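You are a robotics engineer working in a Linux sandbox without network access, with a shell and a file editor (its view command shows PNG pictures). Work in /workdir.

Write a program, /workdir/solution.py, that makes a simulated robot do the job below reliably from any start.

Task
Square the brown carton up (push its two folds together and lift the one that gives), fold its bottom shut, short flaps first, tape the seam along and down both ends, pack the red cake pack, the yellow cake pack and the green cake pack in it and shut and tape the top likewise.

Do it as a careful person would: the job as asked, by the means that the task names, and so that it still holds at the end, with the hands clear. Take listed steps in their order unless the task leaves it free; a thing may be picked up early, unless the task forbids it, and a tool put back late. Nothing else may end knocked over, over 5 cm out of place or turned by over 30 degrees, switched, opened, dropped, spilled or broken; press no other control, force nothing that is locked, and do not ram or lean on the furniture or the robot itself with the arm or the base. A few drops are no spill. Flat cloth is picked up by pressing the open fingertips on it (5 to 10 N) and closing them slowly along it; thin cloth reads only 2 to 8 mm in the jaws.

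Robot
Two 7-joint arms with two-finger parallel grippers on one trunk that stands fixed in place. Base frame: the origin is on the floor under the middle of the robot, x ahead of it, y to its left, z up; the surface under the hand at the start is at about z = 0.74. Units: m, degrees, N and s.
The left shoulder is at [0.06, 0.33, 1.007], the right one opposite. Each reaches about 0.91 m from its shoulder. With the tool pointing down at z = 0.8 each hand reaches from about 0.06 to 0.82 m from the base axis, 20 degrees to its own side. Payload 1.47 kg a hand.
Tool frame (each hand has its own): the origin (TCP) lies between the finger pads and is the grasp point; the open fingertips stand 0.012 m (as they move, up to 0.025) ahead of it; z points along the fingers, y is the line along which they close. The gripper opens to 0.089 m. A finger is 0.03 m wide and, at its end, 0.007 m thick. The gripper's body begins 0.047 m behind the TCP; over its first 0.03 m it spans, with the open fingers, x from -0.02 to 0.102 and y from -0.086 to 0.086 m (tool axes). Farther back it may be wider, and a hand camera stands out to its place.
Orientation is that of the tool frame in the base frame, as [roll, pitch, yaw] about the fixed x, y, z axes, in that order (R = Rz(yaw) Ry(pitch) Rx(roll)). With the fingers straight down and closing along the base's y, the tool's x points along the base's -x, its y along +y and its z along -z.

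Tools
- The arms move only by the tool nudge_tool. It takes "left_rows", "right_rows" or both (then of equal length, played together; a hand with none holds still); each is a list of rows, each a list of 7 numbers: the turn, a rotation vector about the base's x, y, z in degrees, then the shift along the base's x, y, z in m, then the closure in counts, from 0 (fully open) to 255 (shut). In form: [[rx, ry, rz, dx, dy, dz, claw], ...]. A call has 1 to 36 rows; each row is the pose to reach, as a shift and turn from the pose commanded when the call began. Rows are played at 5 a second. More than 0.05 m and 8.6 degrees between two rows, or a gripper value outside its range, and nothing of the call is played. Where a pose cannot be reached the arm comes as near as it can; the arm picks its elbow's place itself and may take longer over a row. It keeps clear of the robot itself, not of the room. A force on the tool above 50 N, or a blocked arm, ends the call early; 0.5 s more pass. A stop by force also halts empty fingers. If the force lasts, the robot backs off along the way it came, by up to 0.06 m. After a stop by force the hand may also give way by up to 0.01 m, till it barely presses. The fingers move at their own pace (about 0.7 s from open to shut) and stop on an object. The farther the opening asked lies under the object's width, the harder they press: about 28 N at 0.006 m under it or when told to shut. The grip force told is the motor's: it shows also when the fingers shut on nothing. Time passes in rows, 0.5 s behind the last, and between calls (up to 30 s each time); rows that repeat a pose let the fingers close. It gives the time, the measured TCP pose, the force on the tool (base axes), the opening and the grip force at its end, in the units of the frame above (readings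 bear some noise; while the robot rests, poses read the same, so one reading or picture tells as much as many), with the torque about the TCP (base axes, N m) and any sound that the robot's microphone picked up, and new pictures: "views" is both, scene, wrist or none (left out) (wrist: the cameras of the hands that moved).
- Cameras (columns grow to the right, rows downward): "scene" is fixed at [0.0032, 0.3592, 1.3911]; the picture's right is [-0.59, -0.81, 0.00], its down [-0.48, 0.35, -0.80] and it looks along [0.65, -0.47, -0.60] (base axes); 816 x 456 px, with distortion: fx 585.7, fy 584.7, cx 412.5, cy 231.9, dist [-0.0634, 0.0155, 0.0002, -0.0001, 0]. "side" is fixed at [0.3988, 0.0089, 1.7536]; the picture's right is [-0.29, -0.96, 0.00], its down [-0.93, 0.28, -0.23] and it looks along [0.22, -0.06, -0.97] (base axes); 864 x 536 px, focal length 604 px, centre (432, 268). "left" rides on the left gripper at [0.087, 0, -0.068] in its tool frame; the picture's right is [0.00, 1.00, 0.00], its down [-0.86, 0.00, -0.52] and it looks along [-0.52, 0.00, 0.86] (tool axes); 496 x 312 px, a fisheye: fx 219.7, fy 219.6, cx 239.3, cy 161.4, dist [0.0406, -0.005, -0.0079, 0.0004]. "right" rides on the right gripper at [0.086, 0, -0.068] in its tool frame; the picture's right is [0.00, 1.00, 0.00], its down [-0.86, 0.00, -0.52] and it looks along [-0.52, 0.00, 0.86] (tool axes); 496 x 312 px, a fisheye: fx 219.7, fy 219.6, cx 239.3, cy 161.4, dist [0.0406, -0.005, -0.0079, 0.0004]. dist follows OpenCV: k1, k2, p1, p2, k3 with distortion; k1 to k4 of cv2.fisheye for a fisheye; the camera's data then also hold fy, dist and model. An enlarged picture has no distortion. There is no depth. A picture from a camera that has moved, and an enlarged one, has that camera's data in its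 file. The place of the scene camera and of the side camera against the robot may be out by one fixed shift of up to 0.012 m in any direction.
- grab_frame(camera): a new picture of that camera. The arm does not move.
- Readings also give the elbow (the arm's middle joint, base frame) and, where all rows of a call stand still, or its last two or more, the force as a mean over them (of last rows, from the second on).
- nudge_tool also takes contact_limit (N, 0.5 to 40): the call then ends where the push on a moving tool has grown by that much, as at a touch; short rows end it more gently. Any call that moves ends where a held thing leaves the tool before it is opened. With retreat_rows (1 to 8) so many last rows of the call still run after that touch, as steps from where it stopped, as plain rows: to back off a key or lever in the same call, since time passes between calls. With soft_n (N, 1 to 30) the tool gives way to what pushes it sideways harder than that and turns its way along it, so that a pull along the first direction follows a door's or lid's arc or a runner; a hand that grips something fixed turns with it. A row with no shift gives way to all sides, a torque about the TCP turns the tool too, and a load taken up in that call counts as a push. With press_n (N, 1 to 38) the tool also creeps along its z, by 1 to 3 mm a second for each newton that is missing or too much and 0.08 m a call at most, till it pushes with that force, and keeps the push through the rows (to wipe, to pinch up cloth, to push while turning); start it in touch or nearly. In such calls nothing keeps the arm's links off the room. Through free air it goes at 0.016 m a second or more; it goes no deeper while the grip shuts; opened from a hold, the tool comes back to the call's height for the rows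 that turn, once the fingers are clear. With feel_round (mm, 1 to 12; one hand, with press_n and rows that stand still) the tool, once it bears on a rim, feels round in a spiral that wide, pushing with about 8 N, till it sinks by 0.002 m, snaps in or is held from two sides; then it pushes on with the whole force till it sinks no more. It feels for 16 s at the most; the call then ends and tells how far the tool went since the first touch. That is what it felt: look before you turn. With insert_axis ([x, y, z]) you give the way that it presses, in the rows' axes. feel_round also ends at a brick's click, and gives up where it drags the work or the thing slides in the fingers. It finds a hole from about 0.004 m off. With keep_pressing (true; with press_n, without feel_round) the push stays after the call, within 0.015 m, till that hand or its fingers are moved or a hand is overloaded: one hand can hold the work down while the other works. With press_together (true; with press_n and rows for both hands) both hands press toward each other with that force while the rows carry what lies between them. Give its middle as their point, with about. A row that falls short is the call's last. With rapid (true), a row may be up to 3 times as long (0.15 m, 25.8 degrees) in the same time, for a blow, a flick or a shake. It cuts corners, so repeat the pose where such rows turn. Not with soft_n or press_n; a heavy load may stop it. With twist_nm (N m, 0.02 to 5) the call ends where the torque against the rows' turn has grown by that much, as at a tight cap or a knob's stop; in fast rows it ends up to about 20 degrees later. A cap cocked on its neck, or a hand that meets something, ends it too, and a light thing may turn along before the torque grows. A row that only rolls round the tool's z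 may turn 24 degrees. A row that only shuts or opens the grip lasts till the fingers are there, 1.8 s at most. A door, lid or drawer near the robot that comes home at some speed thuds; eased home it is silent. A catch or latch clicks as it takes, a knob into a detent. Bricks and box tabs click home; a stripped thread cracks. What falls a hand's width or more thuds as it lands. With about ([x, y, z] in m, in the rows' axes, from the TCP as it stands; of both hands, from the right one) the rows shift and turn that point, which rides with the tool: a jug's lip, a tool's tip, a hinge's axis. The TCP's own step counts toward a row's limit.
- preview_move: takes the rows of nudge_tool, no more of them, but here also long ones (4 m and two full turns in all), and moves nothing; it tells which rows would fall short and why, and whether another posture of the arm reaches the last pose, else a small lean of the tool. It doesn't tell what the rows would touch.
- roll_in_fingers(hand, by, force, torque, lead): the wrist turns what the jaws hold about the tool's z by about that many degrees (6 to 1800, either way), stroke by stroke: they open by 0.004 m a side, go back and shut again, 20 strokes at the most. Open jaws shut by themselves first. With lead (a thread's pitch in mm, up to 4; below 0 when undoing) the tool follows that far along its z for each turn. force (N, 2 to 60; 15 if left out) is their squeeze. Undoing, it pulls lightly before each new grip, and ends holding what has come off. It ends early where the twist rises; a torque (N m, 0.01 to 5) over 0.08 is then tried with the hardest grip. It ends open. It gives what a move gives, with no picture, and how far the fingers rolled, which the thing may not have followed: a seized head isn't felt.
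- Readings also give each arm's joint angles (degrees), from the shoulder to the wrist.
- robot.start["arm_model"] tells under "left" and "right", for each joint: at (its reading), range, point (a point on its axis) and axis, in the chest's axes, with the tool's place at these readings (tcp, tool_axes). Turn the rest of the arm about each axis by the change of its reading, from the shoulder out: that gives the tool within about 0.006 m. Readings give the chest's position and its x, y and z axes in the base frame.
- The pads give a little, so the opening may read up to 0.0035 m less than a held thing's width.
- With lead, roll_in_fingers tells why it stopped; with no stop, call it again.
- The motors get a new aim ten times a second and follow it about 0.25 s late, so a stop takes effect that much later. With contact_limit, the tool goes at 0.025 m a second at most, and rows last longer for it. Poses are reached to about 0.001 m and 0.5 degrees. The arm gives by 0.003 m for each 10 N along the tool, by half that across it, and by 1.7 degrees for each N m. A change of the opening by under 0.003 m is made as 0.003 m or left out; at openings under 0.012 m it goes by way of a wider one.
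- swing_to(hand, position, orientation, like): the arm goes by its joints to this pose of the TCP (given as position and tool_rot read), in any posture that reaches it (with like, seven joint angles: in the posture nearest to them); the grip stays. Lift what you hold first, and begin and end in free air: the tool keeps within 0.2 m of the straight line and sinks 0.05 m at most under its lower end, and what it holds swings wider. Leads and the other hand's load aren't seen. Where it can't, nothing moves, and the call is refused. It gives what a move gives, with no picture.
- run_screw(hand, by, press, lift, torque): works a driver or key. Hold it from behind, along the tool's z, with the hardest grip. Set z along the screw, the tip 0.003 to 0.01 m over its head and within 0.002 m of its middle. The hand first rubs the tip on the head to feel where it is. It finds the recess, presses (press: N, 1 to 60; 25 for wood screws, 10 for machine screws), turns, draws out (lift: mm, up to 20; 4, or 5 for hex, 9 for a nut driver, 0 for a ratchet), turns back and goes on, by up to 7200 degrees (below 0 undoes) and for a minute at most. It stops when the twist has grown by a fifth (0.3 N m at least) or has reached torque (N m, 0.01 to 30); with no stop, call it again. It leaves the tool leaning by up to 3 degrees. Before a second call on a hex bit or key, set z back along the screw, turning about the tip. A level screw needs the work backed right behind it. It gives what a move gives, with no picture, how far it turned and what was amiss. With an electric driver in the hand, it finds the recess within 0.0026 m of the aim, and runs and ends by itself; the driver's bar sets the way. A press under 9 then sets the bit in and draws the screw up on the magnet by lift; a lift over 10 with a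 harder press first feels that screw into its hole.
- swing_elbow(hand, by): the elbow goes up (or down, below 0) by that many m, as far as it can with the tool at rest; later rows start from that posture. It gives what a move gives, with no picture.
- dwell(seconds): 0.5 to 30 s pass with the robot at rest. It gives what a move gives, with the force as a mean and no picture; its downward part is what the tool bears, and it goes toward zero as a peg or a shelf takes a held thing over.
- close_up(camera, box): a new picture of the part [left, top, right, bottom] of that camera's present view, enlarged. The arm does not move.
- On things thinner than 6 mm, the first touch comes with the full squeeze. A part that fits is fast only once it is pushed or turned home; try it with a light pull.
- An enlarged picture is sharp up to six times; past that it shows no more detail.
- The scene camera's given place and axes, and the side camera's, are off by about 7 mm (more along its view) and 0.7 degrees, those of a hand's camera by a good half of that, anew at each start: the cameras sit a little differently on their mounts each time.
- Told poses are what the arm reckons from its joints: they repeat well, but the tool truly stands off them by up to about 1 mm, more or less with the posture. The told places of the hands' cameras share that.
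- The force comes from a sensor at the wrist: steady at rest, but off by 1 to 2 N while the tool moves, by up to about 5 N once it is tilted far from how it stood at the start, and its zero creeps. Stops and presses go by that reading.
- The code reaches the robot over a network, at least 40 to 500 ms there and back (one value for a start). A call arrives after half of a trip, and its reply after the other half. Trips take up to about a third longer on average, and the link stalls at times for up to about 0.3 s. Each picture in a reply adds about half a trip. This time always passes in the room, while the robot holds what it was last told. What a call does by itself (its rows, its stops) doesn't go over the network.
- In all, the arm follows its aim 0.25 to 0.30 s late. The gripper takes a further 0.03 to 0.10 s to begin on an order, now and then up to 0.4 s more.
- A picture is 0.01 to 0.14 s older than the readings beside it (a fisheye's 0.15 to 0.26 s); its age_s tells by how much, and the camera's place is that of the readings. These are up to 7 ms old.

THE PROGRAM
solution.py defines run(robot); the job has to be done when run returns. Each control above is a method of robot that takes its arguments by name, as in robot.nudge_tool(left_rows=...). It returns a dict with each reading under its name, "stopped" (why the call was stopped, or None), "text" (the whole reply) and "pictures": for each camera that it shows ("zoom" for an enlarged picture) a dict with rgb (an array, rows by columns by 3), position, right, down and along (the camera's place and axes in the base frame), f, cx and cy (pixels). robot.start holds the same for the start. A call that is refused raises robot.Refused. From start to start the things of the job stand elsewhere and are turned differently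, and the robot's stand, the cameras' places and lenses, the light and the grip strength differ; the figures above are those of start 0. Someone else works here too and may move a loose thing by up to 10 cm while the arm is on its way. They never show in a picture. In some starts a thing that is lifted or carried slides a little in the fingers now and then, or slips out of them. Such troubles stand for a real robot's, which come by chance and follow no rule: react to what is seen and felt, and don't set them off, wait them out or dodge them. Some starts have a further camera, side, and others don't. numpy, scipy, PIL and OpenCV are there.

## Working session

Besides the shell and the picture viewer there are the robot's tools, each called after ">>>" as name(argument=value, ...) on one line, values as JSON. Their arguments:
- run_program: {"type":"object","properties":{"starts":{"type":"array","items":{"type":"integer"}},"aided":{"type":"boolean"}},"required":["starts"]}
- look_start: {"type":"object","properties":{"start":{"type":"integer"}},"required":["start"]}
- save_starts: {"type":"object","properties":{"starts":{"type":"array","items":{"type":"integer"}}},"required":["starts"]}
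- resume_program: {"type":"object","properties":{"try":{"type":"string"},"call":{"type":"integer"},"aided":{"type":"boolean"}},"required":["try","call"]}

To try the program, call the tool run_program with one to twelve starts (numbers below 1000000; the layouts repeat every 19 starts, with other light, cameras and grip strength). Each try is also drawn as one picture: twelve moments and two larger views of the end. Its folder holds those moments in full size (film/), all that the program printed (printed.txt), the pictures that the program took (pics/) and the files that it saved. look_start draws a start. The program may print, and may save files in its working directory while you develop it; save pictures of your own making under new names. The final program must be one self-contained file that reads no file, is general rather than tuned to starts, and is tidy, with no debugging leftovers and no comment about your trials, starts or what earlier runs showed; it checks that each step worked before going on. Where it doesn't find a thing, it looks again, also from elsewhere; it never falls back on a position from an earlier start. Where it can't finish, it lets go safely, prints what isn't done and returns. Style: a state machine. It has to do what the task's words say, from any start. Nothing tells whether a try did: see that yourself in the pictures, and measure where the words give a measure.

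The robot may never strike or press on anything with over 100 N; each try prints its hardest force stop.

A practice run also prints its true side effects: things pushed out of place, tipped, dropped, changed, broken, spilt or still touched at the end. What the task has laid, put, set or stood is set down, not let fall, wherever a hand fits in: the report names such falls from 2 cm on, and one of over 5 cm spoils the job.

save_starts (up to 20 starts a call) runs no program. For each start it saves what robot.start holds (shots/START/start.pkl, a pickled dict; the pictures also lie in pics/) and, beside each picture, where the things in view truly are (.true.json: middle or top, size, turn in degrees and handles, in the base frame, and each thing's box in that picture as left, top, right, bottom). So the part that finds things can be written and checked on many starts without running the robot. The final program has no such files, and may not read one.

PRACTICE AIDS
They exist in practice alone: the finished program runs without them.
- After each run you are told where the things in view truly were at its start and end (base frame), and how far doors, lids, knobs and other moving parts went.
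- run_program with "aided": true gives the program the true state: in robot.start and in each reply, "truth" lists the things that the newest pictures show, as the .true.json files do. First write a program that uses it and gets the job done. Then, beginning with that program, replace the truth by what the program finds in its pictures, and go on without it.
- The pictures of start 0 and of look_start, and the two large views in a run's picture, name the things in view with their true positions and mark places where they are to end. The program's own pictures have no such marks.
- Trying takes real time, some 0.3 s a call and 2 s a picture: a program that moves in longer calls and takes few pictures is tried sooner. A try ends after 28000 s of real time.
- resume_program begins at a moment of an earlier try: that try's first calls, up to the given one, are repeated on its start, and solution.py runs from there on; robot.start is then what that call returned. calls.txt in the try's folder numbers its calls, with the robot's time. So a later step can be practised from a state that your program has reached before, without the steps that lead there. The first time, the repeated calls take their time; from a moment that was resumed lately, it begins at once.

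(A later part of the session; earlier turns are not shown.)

```bash
cd /workdir && wc -l dev/f_*.py
```

```text
    91 dev/f_arm.py
   121 dev/f_dbg.py
   473 dev/f_eyes.py
   254 dev/f_hands.py
   139 dev/f_head.py
   886 dev/f_job.py
  1964 total
```

```bash
cd /workdir && cat dev/f_head.py dev/f_eyes.py
```

```text
"""Square up a flat carton, fold and tape its bottom, pack three cake packs in it, fold and tape its top.

The job is a state machine (class Job). Below it lie the two arms with a clearance model and a planner
(Arm, Hands), and the eyes, which fit models made of boxes to the hand cameras' pictures (View, Thing).
Lengths are in metres, angles in degrees, forces in newtons, all in the base frame unless said otherwise.
"""
import collections
import copy
import itertools
import re

import cv2
import numpy as np
from scipy.spatial.transform import Rotation

X, Y, Z = EYE = np.eye(3)
HANDS = ('left', 'right')
OTHER = dict(zip(HANDS, HANDS[::-1]))
TABLE = 0.74

# The carton: length and width between its folds, the board, the flaps, and how far their hinges lie from its middle.
LENGTH, WIDTH, BOARD, FLAP = 0.210, 0.160, 0.003, 0.081
LONG_HINGE, SHORT_HINGE = 0.0457, 0.0417
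PACK = np.array([0.135, 0.056, 0.038])
PACKS = ('red', 'yellow', 'green')
LEFT, RIGHT, NEAR, FAR = range(4)

Pose = collections.namedtuple('Pose', 'p R claw')
Way = collections.namedtuple('Way', 'poses postures balls option margins score')


class Trouble(Exception):
    """A step did not come out as it should."""


def require(condition, otherwise):
    if not condition:
        raise Trouble(otherwise)


# ---------------------------------------------------------------------------------------------- geometry

def sin(angle):
    return np.sin(np.radians(angle))


def cos(angle):
    return np.cos(np.radians(angle))


def unit(v):
    v = np.asarray(v, float)
    return v / np.linalg.norm(v, axis=-1, keepdims=True)


def turn(axis, angle):
    K = np.cross(EYE, unit(axis))
    return EYE + sin(angle) * K + (1 - cos(angle)) * K @ K


def heading(angle):
    return np.array([cos(angle), sin(angle), 0.0])


def bearing(v):
    return np.degrees(np.arctan2(v[1], v[0]))


def wrap(angle, period=360):
    return (angle + period / 2) % period - period / 2


def shortfall(value, wanted):
    return np.maximum(wanted - value, 0)


def frame(z, x_hint):
    """Axes with this z, and x as near to x_hint as can be."""
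    z = unit(z)
    x = unit(x_hint - z * (z @ x_hint))
    return np.column_stack([x, np.cross(z, x), z])


def lean(toward, angle, also_toward=X, also_angle=0):
    """The tool's z when it points down and the wrist leans over in one or two level directions."""
    return unit(-Z - toward * sin(angle) / cos(angle) - also_toward * sin(also_angle) / cos(also_angle))


def box(centre, axes, size):
    """A box as a 3 x 5 array: its axes, its centre and its half sizes."""
    return np.column_stack([axes, centre, np.asarray(size, float) / 2])


def placed(boxes, axes, origin):
    boxes = np.array(boxes, float)
    boxes[:, :, :4] = axes @ boxes[:, :, :4]
    boxes[:, :, 3] += origin
    return boxes


def disc(centre, radius, height):
    return [box(centre, turn(Z, a), [2.01 * radius * cos(11.25), 2.01 * radius * sin(11.25), height])
            for a in np.arange(0, 180, 22.5)]


def corners(boxes):
    signs = np.array(list(itertools.product((-1, 1), repeat=3)))
    return np.concatenate([b[:, 3] + (signs * b[:, 4]) @ b[:, :3].T for b in boxes])


def distance(points, boxes):
    """From each point to the nearest box; below 0 inside."""
    least = np.ones(points.shape[:-1])
    for b in boxes:
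        out = np.abs((points - b[:, 3]) @ b[:, :3]) - b[:, 4]
        deepest = np.maximum(np.maximum(out[..., 0], out[..., 1]), out[..., 2])
        out = np.maximum(out, 0)
        least = np.minimum(least, np.sqrt(np.einsum('...i,...i', out, out)) + np.minimum(deepest, 0))
    return least


def inside(points, outline):
    """How far within a convex outline on the table the points lie."""
    normals = unit((np.roll(outline, -1, 0) - outline) @ [[0, 1], [-1, 0]])
    normals *= np.sign((outline.mean(0) - outline[0]) @ normals[0])
    return (points[..., :2] @ normals.T - (outline * normals).sum(1)).min(-1)


def first_hit(origin, rays, boxes):
    """How far each ray goes before it meets a box."""
    least = np.full(len(rays), np.inf)
    for b in boxes:
        start, pace = (origin - b[:, 3]) @ b[:, :3], rays @ b[:, :3] + 1e-12
        one, other = (-b[:, 4] - start) / pace, (b[:, 4] - start) / pace
        enter, leave = np.minimum(one, other).max(1), np.maximum(one, other).min(1)
        least = np.where((enter <= leave) & (enter > 0), np.minimum(least, enter), least)
    return least


# ---------------------------------------------------------------------------------------------- eyes

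class Camera:
    """What is learnt about a hand's camera: how it sits on its mount, and how it shows the table's colour."""
    spread = np.array([0.007] * 3 + [0.004] * 3)

    def __init__(self):
        self.numbers = np.zeros(6)
        self.table_tint = np.array([-0.32, -0.13])


class View:
    """A fisheye picture, its colours sorted into kinds, and the part of it that the robot does not hide."""

    def __init__(self, picture, camera, balls):
        self.camera, self.picture = camera, picture
        self.told_axes = np.column_stack([picture['right'], picture['down'], picture['along']])
        self.focal = np.array([picture['f'], picture['fy']])
        self.middle = np.array([picture['cx'], picture['cy']])
        self.rgb = picture['rgb'].astype(np.float32)
        self.free = self.unhidden(balls)
        self.kinds = self.sort_colours()

    def pose(self):
        twist, shift = np.split(self.camera.numbers, 2)
        return self.picture['position'] + self.told_axes @ shift, self.told_axes @ Rotation.from_rotvec(twist).as_matrix()

    def bend(self, angle):
        return angle * np.polyval([*self.picture['dist'][::-1], 1], angle * angle)

    def pixels(self, points):
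        origin, axes = self.pose()
        d = (points - origin) @ axes
        off = np.hypot(d[..., 0], d[..., 1]) + 1e-12
        angle = np.minimum(np.arctan2(off, d[..., 2]), 1.4)
        return d[..., :2] * (self.bend(angle) / off)[..., None] * self.focal + self.middle

    def read(self, image, points):
        """The image's values where these points show; 0 outside it."""
        uv = self.pixels(points).reshape(-1, 2).astype(np.float32)
        count = len(uv)
        uv = np.resize(uv, (count // 1024 + 1, 1024, 2))
        values = cv2.remap(image, uv, None, cv2.INTER_LINEAR).reshape(-1, *image.shape[2:])[:count]
        return values.reshape(points.shape[:-1] + image.shape[2:])

    def unhidden(self, balls):
        rows, columns = self.rgb.shape[:2]
        grid = (np.stack(np.meshgrid(np.arange(0.5, columns, 2), np.arange(0.5, rows, 2)), -1) - self.middle) / self.focal
        off = np.linalg.norm(grid, axis=-1, keepdims=True) + 1e-9
        angles = np.linspace(0, 1.4, 100)
        angle = np.interp(off, self.bend(angles), angles)
        origin, axes = self.pose()
        rays = np.concatenate([grid / off * np.sin(angle), np.cos(angle)], -1) @ axes.T
        free = angle[..., 0] < 1.06
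        for *centre, radius in balls:
            to = centre - origin
            if to @ to > (radius + 0.012) ** 2:
                free &= rays @ to < np.sqrt(to @ to - (radius + 0.006) ** 2)
        free = cv2.resize(free.astype(np.float32), (columns, rows), interpolation=cv2.INTER_NEAREST)
        free[:2] = free[-2:] = free[:, :2] = free[:, -2:] = 0
        return free

    def sort_colours(self):
        """Maps from 0 to 1, from red and blue against green, taken relative to the table top."""
        smooth = cv2.GaussianBlur(self.rgb, (0, 0), 0.8) + 8
        tint = np.log(smooth[..., [0, 2]] / smooth[..., 1:2])
        for reach in (0.17, 0.08):
            top = (np.abs(tint - self.camera.table_tint).max(-1) < reach) & (smooth[..., 1] > 45) & (self.free > 0)
            if top.mean() > 0.04:
                self.camera.table_tint = np.median(tint[top], axis=0)
        red, blue = np.moveaxis(tint - self.camera.table_tint, -1, 0)

        def above(value, low, high):
            return np.clip((value - low) / (high - low), 0, 1).astype(np.float32)

        def around(at_red, at_blue, wide_red, wide_blue):
            return 1 - above(np.hypot((red - at_red) / wide_red, (blue - at_blue) / wide_blue), 0.6, 1.4)

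        lit = above(smooth.max(-1), 22, 34)
        table, card = around(0.02, 0, 0.17, 0.10) * lit, around(0.48, -0.17, 0.20, 0.15) * lit
        warm = above(red, 0.2, 0.36) * above(-blue, 0, 0.1)
        return {'table': table, 'card': card, 'carton': warm * (1 - above(red - blue, 1.5, 1.8)) * lit,
                'tape': above(red, 0.5, 0.6) * above(-blue, 0.3, 0.45),
                'pack': (1 - table) * (1 - card),
                'white': around(0.32, 0.08, 0.15, 0.13) * above(smooth[..., 1], 60, 90),
                'blue': above(blue - red / 2, 0.15, 0.35) * above(blue, 0.1, 0.25) * lit,
                'red': above(red + blue / 2, 0.55, 0.8),
                'yellow': above(-blue - red, 0, 0.2) * above(red, 0.2, 0.35),
                'green': above(-blue - red / 2, 0.08, 0.22) * (1 - above(red, 0.1, 0.25))}

    def shows_tape(self, points, across):
        """Whether the carton is more orange at these points than beside them, or else shines there."""
        def colour(offset):
            spots = points[:, None] + offset * np.array([-1.25, -1, -0.75, 0.75, 1, 1.25])[:, None] * across
            return np.log(np.median(self.read(self.rgb, spots), axis=1) + 8)

        red, _, blue = (colour(0.012) - colour(0.046)).T
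        return (red - blue > 0.15) | (blue > 0.17)

    def grain(self, sights):
        """The size of a pixel at the ends of these lines of sight, but no finer than the models are."""
        return np.maximum(np.linalg.norm(sights, axis=1) / self.focal[0], 0.0012)

    def edges(self, kind, points, outward, reach):
        """How far outward from each point that kind of colour ends, whether it does, and whether it could show."""
        steps = np.arange(-reach - 4, reach + 5)
        pixel = self.grain(points - self.pose()[0])
        lines = points[:, None] + steps[:, None] * (outward * pixel[:, None])[:, None]
        colour, free = self.read(self.kinds[kind], lines), self.read(self.free, lines) > 0.99
        windows = np.lib.stride_tricks.sliding_window_view
        drop = windows(colour, 9, 1) @ np.array([1, 2, 2, 1, 0, -1, -2, -2, -1]) / 6 * windows(free, 9, 1).all(-1)
        best = (drop * (1 - 0.3 * np.abs(steps[4:-4]) / reach)).argmax(1)
        each = np.arange(len(points))
        rgb = windows(self.read(self.rgb, lines), 7, 1)[each, best + 1]
        inner, outer = rgb[..., 0], rgb[..., -1]
        share = np.einsum('nck,nc->nk', rgb[..., 1:-1] - outer[..., None], inner - outer)
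        share = np.clip(share / (((inner - outer) ** 2).sum(1, keepdims=True) + 1e-6), 0, 1)
        place = best - reach - 2.5 + share.sum(1)
        return place * pixel, drop[each, best] > 0.35, free[:, reach:reach + 9].all(1)


class Plan:
    """Views laid together as maps from above."""
    CELL = 0.005
    XS, YS = np.arange(0.1, 1.25, CELL), np.arange(-0.95, 0.75, CELL)

    def __init__(self, views):
        self.views, self.maps = views, {}

    def map(self, kind, height):
        """How much each place at this height shows in that kind of colour; a fifth where no view shows it."""
        if (kind, height) not in self.maps:
            points = np.stack(np.broadcast_arrays(self.XS[:, None], self.YS, TABLE + height), -1)
            sums = sum(v.read(np.dstack([v.kinds[kind] * v.free, v.free]), points) for v in self.views)
            self.maps[kind, height] = (sums[..., 0] + 0.01) / (sums[..., 1] + 0.05)
        return self.maps[kind, height]

    def table(self):
        """The outline of the table top."""
        top = cv2.morphologyEx((self.map('table', 0) > 0.6).astype(np.uint8), cv2.MORPH_OPEN, np.ones((5, 5)))
        _, labels, stats, _ = cv2.connectedComponentsWithStats(top)
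        rows, columns = np.nonzero(top * (stats[labels, cv2.CC_STAT_AREA] > 0.03 * top.sum()))
        return cv2.convexHull(np.column_stack([self.XS[rows], self.YS[columns]]).astype(np.float32))[:, 0].astype(float)

    def candidates(self, thing, table, reach, count=3):
        """Places and yaws on the table, within reach of where the thing was, at which its pattern fits best."""
        places = np.stack(np.broadcast_arrays(self.XS[:, None], self.YS), -1)
        on_table = (inside(places, table) > 0.015) & (np.linalg.norm(places - thing.numbers[:2], axis=-1) < reach)
        cells = int(max(np.abs(patch[2]).max() for patch in thing.pattern()) * 1.25 / self.CELL) + 1
        x, y = np.mgrid[-cells:cells + 1, -cells:cells + 1] * self.CELL
        scores = np.zeros((len(thing.yaws), *on_table.shape), np.float32)
        for score, yaw in zip(scores, thing.yaws):
            u, v = x * cos(yaw) + y * sin(yaw), y * cos(yaw) - x * sin(yaw)
            for kind, height, (u0, u1, v0, v1), weight in thing.pattern():
                patch = (u0 < u) & (u < u1) & (v0 < v) & (v < v1)
                score += weight * cv2.filter2D(self.map(kind, height), -1, patch / patch.sum())
        scores *= on_table
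        found = []
        for _ in range(count):
            k, i, j = np.unravel_index(scores.argmax(), scores.shape)
            found.append((scores[k, i, j], [self.XS[i], self.YS[j], thing.yaws[k]]))
            scores[np.abs(wrap(thing.yaws - thing.yaws[k], thing.period)) < 25, max(i - 5, 0):i + 6, max(j - 5, 0):j + 6] = 0
        return [place for score, place in found if score > 0.7 * found[0][0]]


class Thing:
    """A model made of boxes, each with its kind of colour. Its numbers begin with x, y and yaw."""
    name, spread, tolerance = 'thing', np.array([0.05, 0.05, 20]), 0.007
    yaws, period = np.arange(-180, 0, 6), 180

    def __init__(self, *numbers):
        self.numbers = np.array(numbers, float)
        self.quality = self.seen = 0
        self.kinds = np.array([kind for kind, _ in self.parts()])
        self.marks = np.array([[i, axis, *np.insert(signs, axis, (2 * k + 1) / count - 1)]
                               for i, (kind, b) in enumerate(self.parts()) if kind
                               for axis, count in enumerate(np.rint(b[:, 4] / 0.006).astype(int))
                               for signs in itertools.product((-1.0, 1.0), repeat=2) for k in range(count)])

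    def parts(self):
        """Kinds of colour and boxes, in its own frame. A box without a kind only hides what is behind it."""
        raise NotImplementedError

    def pattern(self):
        """What it shows from above: kinds of colour, heights, rectangles in its own frame, and weights."""
        raise NotImplementedError

    def pose(self):
        return turn(Z, self.numbers[2]), np.array([*self.numbers[:2], TABLE])

    def boxes(self):
        return placed([b for _, b in self.parts()], *self.pose())

    def bulk(self):
        """The boxes to keep clear of."""
        return self.boxes()

    def middle(self):
        return self.boxes()[0, :, 3]

    def found(self):
        return self.quality > 0.55 and self.seen >= 25

    def merit(self):
        return self.quality ** 2 * self.seen ** 0.5

    def looks_right(self, views):
        """Whether the outline that was found is this thing's and not another's."""
        return True

    def shapes(self):
        """Other shapes that it may have taken."""
        return []

    def apart_from(self, other):
        x, y, yaw = (self.numbers - other.numbers)[:3]
        return np.hypot(x, y) > self.tolerance or abs(yaw) > 6

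    def become(self, other):
        vars(self).update(vars(other))

    def mark_points(self, boxes, which):
        """Places along the boxes' edges, and the directions of those edges."""
        marks = self.marks[which]
        b = boxes[marks[:, 0].astype(int)]
        return (b[:, :, 3] + np.einsum('nij,nj->ni', b[:, :, :3], marks[:, 2:] * b[:, :, 4]),
                b[np.arange(len(b)), :, marks[:, 1].astype(int)])

    def sight(self, view, others, reach):
        """Which marks lie on an outline found in the view, the planes through the camera in which it was found,
        and how many marks should show."""
        boxes, (eye, axes) = self.boxes(), view.pose()
        chosen, planes, due = [np.zeros(0, int)], [np.zeros((0, 3))], 0
        for kind in sorted(set(self.kinds) - {''}):
            which = np.flatnonzero(self.kinds[self.marks[:, 0].astype(int)] == kind)
            points, along = self.mark_points(boxes, which)
            across = np.cross(along, unit(points - eye))
            slanted, across = np.linalg.norm(across, axis=1) > 0.3, unit(across + 1e-9)
            hits = np.isfinite([first_hit(eye, unit(points + s * across - eye), boxes[self.kinds == kind])
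                                for s in (-0.006, -0.0015, 0.0015, 0.006)])
            side = (np.array([1, 1, -1, -1]) @ hits / 2).astype(int) * slanted
            which, points, along, outward = (a[side != 0] for a in (which, points, along, across * side[:, None]))
            hiding = [*others, *boxes[self.kinds != kind]]
            clear = np.all([first_hit(eye, unit(points + s * outward - eye), hiding) > np.linalg.norm(points - eye, axis=1) - 0.006
                            for s in (-0.004, 0.004)], axis=0)
            if clear.any():
                offset, found, shows = view.edges(kind, points, outward, reach)
                chosen.append(which[found & clear])
                planes.append((unit(np.cross(along, points + offset[:, None] * outward - eye)) @ axes)[found & clear])
                due += (shows & clear).sum()
        return np.concatenate(chosen), np.concatenate(planes), due


def adjust(things, views, others, reaches=(20, 12, 6, 3, 3), cameras=()):
    """Change the numbers of the things, and of the cameras, till the outlines lie on the edges in the views."""
    owners = [*things, *cameras]
    first, spread = (np.concatenate([getattr(o, name) for o in owners]) for name in ('numbers', 'spread'))
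    cuts = np.cumsum([len(o.numbers) for o in owners])[:-1]

    def misses(change):
        for owner, numbers in zip(owners, np.split(first + change * spread, cuts)):
            owner.numbers = numbers
        poses, found = [v.pose() for v in views], []
        for thing, sights in zip(things, sightings):
            boxes, parts = thing.boxes(), []
            for view, (eye, axes), (which, planes, _) in zip(views, poses, sights):
                lines = thing.mark_points(boxes, which)[0] - eye
                parts.append((lines @ axes * planes).sum(1) / view.grain(lines))
            found.append(np.concatenate(parts))
        return found

    change, one = np.zeros(len(first)), np.eye(len(first))
    for reach in reaches:
        sightings = [[t.sight(v, [*others, *(b for u in things if u is not t for b in u.boxes())], reach) for v in views]
                     for t in things]
        miss = np.concatenate(misses(change))
        slope = np.array([np.concatenate(misses(change + 0.01 * e)) - miss for e in one]) / 0.01
        step = 0 * change
        for scale in (1, 0.5, 0.3, 0.2, 0.2):
            weighted = slope * 0.5 / (1 + ((miss + step @ slope) / (scale * reach)) ** 2)
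            step = np.linalg.solve(weighted @ slope.T + one, -weighted @ miss - change)
        change = change + step
        left = misses(change)
    for thing, sights, miss in zip(things, sightings, left):
        thing.seen = sum(due for _, _, due in sights)
        thing.quality = (np.abs(miss) < 1.5).sum() / (thing.seen + 5)


def locate(thing, views, others, table, reach):
    """A copy of the thing, fitted where it was or wherever else within reach of there it fits better."""
    was, fits = thing.numbers, []
    for x, y, yaw in [was[:3], *Plan(views).candidates(thing, table, reach)]:
        fit = copy.copy(thing)
        fit.numbers = np.array([x, y, was[2] + wrap(yaw - was[2], thing.period), *was[3:]])
        adjust([fit], views, others)
        fit.quality *= fit.looks_right(views)
        fits.append(fit)
    return max(fits, key=Thing.merit)


class Pack(Thing):
    """A cake pack, lying on a face or on a long side, on the table or on the carton's floor."""

    def __init__(self, colour, x, y, yaw, size=PACK):
        self.colour, self.name, self.size, self.floor = colour, colour + ' pack', size, 0.0
        self.grip_width = size[1]
        super().__init__(x, y, yaw)

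    def parts(self):
        return [('pack', box([0, 0, self.size[2] / 2], EYE, self.size))]

    def pose(self):
        return turn(Z, self.numbers[2]), np.array([*self.numbers[:2], TABLE + self.floor])

    def shapes(self):
        return [Pack(self.colour, *self.numbers, self.size[[0, 2, 1]])]

    def balls(self):
        return np.array([(s, 0, self.size[2] / 2, 0.034) for s in (-0.042, 0, 0.042)])

    def looks_right(self, views):
        b, spots = self.boxes()[0], np.array(list(itertools.product(np.linspace(-0.8, 0.8, 7), (-0.6, 0, 0.6), [1])))
        top = b[:, 3] + (spots * b[:, 4]) @ b[:, :3].T
        shown = {colour: sum(v.read(v.kinds[colour] * v.free, top).sum() for v in views) for colour in PACKS}
        return shown[self.colour] == max(shown.values()) > 2

    def pattern(self):
        (u, v), top = self.size[:2] / 2, self.floor + self.size[2]
        return [(self.colour, top, (-u, u, -v, v), 1), (self.colour, self.floor, (-u, u, -v, v), 0.5),
                ('pack', top, (-u, u, -v, v), 0.5),
                (self.colour, top, (-u - 0.03, u + 0.03, -v - 0.03, v + 0.03), -0.5)]


class Gun(Thing):
    """The tape gun on its side: x runs along the handle toward the roller, z along the roll's axle."""
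    name, yaws, period, grip_width = 'tape gun', np.arange(-180, 180, 6), 360, 0.022
    ROLLER, ROLLER_RADIUS = np.array([0.140, -0.049, 0.029]), 0.014

    def balls(self):
        return np.array([*((*([0.033, 0.01, 0.029] + 0.028 * heading(a)), 0.031) for a in range(0, 360, 60)),
                         (0.14, -0.049, 0.042, 0.016), (0.14, -0.049, 0.016, 0.016), (0.105, -0.03, 0.029, 0.028),
                         (-0.14, -0.0175, 0.029, 0.018), (-0.11, -0.0175, 0.029, 0.018)])

    def parts(self):
        return [('blue', box([-0.0915, -0.0175, 0.029], EYE, [0.123, 0.022, 0.028])),
                *(('blue', b) for b in disc([0.033, 0.01, 0.053], 0.0365, 0.002)),
                *(('tape', b) for b in disc([0.033, 0.01, 0.029], 0.0525, 0.048)),
                ('', box([0.115, -0.042, 0.027], EYE, [0.078, 0.042, 0.05]))]

    def pattern(self):
        return [('blue', 0.04, (-0.15, -0.03, -0.029, -0.006), 1), ('blue', 0.053, (0.005, 0.061, -0.018, 0.038), 1),
                ('tape', 0.053, (-0.02, 0.086, -0.043, 0.063), 1)]

    def bulk(self):
        return placed([self.parts()[0][1], box([0.067, 0, 0.029], EYE, [0.174, 0.125, 0.058])], *self.pose())


class Held(Thing):
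    """A thing in a hand's jaws. They close across its y at a point of it, and are pitched toward its x.

    Its numbers: how far they have slid along its x and z since, and pivoted."""
    spread = np.array([0.01, 0.003, 6])

    def __init__(self, thing, hand, point, pitch):
        self.thing, self.hand, self.point, self.pitch, self.tool = thing, hand, np.array(point), pitch, None
        super().__init__(0, 0, 0)

    def parts(self):
        return self.thing.parts()

    def grip(self):
        """The tool's axes and place in the thing's frame."""
        along, up, pivot = self.numbers
        return frame([sin(self.pitch + pivot), 0, -cos(self.pitch + pivot)], X), self.point + [along, 0, up]

    def pose(self):
        R, p = self.grip()
        return self.tool.R @ R.T, self.tool.p - self.tool.R @ R.T @ p

    def hand_for(self, axes, origin, claw=255, lift=0.0):
        """The pose of the hand that gives the thing this pose, or one that much higher."""
        R, p = self.grip()
        return Pose(origin + axes @ p + lift * Z, axes @ R, claw)

    def balls(self):
        (R, p), balls = self.grip(), self.thing.balls()
        return np.column_stack([(balls[:, :3] - p) @ R, balls[:, 3]])


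class Leaflet(Thing):
    """A leaning board; its origin is the middle of its lower edge."""
    period = 360

    def parts(self):
        slope = turn(X, 63)
        return [('white', box(slope @ [0, 0.1485, -0.001], slope, [0.42, 0.297, 0.002])),
                ('', box([0, 0.165, 0.125], EYE, [0.40, 0.055, 0.25]))]

    def pattern(self):
        return [('white', 0, (-0.2, 0.2, 0, 0.03), 1), ('white', 0, (-0.2, 0.2, -0.03, 0), -1),
                ('table', 0, (-0.2, 0.2, 0, 0.05), -0.5), ('white', 0, (-0.27, -0.22, 0, 0.03), -0.6),
                ('white', 0, (0.22, 0.27, 0, 0.03), -0.6)]


class Carton(Thing):
    """The carton, lying or standing. Its own x runs along its length, its own y toward its far or upper end.

    Its numbers: x and y of its middle when square, yaw, the angle between its walls, and how far the left, right, near
    and far flaps of that end are folded in. The flaps of the other end are open or shut."""
    name, tolerance = 'carton', 0.01

    def __init__(self, standing, other_end_shut, x, y, yaw, squareness=90, flaps=(0, 0, 0, 0), give=(3, 3)):
        self.standing, self.other_end_shut = standing, other_end_shut
        self.spread = np.array([0.05, 0.05, 20, give[0], *np.broadcast_to(give[1], 4)])
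        super().__init__(x, y, yaw, squareness, *flaps)

    def pose(self):
        height = LONG_HINGE + (BOARD / 2 if self.other_end_shut else FLAP) if self.standing else WIDTH / 2 + BOARD
        return turn(Z, self.numbers[2]) @ turn(X, 90 * self.standing), np.array([*self.numbers[:2], TABLE + height])

    def parts(self):
        return [('carton', b) for b in self.boards(self.numbers[4:])]

    def middle(self):
        return self.boxes()[:4, :, 3].mean(0)

    def is_shut(self):
        return self.numbers[6:].min() > 78

    def shapes(self):
        if self.standing:
            return [Carton(True, self.other_end_shut, *self.numbers[:4], (short, short, near, far), (2, 15))
                    for short, near, far in ((0, 0, 0), (0, -24, -24), (65, -10, -10), (87, 50, -10), (87, 50, 50), (90, 90, 90))]
        angles = () if self.is_shut() else (2, 20, 40, 60, 80, 100)
        return [Carton(False, False, *self.numbers[:3], angle, give=(12, 2)) for angle in angles]

    def level_axes(self):
        """Along it from left to right, and across it from near to far."""
        return heading(self.numbers[2]), heading(self.numbers[2] + 90)

    def folded(self, short, near=None, far=None):
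        """Its boxes with the flaps at these angles; the long ones stay as they are unless given."""
        long = [self.numbers[6 + k] if angle is None else angle for k, angle in enumerate((near, far))]
        return placed(self.boards([short, short, *long]), *self.pose())

    def hinge(self, flap):
        """The middle of a flap's hinge, and the way inward from it."""
        b = self.folded(0, 0, 0)[8 + flap]
        return b[:, 3] - FLAP / 2 * b[:, 1], b[:, 2]

    def boards(self, flaps):
        """Four walls, four flaps of the other end, and four flaps at these angles."""
        side = np.array([cos(self.numbers[3]), 0, sin(self.numbers[3])])
        middle, walls, shut, folded = (side - Z) * WIDTH / 2, [], [], []
        for at, along, angle in zip((-X * LENGTH, X * LENGTH, side * WIDTH, -side * WIDTH), (-side, side, -X, X), flaps):
            short = abs(at[0]) == LENGTH
            width, hinge = (WIDTH, SHORT_HINGE) if short else (LENGTH, LONG_HINGE)
            axes = np.column_stack([along, Y, np.cross(along, Y)])
            centre = middle + at / 2 - axes[:, 2] * BOARD / 2
            walls.append(box(centre, axes, [width + BOARD, 2 * hinge + BOARD, BOARD]))
            for end, fold, found in ((-1, 90 * self.other_end_shut, shut), (1, angle, folded)):
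                tilted = axes @ turn(X, end * fold)
                found.append(box(centre + end * (hinge * Y + FLAP / 2 * tilted[:, 1]), tilted, [width - 0.006 * short, FLAP, BOARD]))
        return walls + shut + folded

    def pattern(self):
        u, v, shear = LENGTH / 2, LONG_HINGE + FLAP, WIDTH * cos(self.numbers[3])
        if self.standing:
            return [('card', h, (-u, u, -WIDTH / 2, WIDTH / 2), 1) for h in (0, self.pose()[1][2] - TABLE + LONG_HINGE)]
        near = -LONG_HINGE if self.other_end_shut else -v
        return [('card', 0.003, (-u, u, near, v), 1),
                ('card', 0.006 + WIDTH * sin(self.numbers[3]), (shear - u, shear + u, near, v), 1),
                ('card', 0.003, (-u - 0.03, u + max(shear, 0) + 0.03, near - 0.03, v + 0.03), -0.5)]
```

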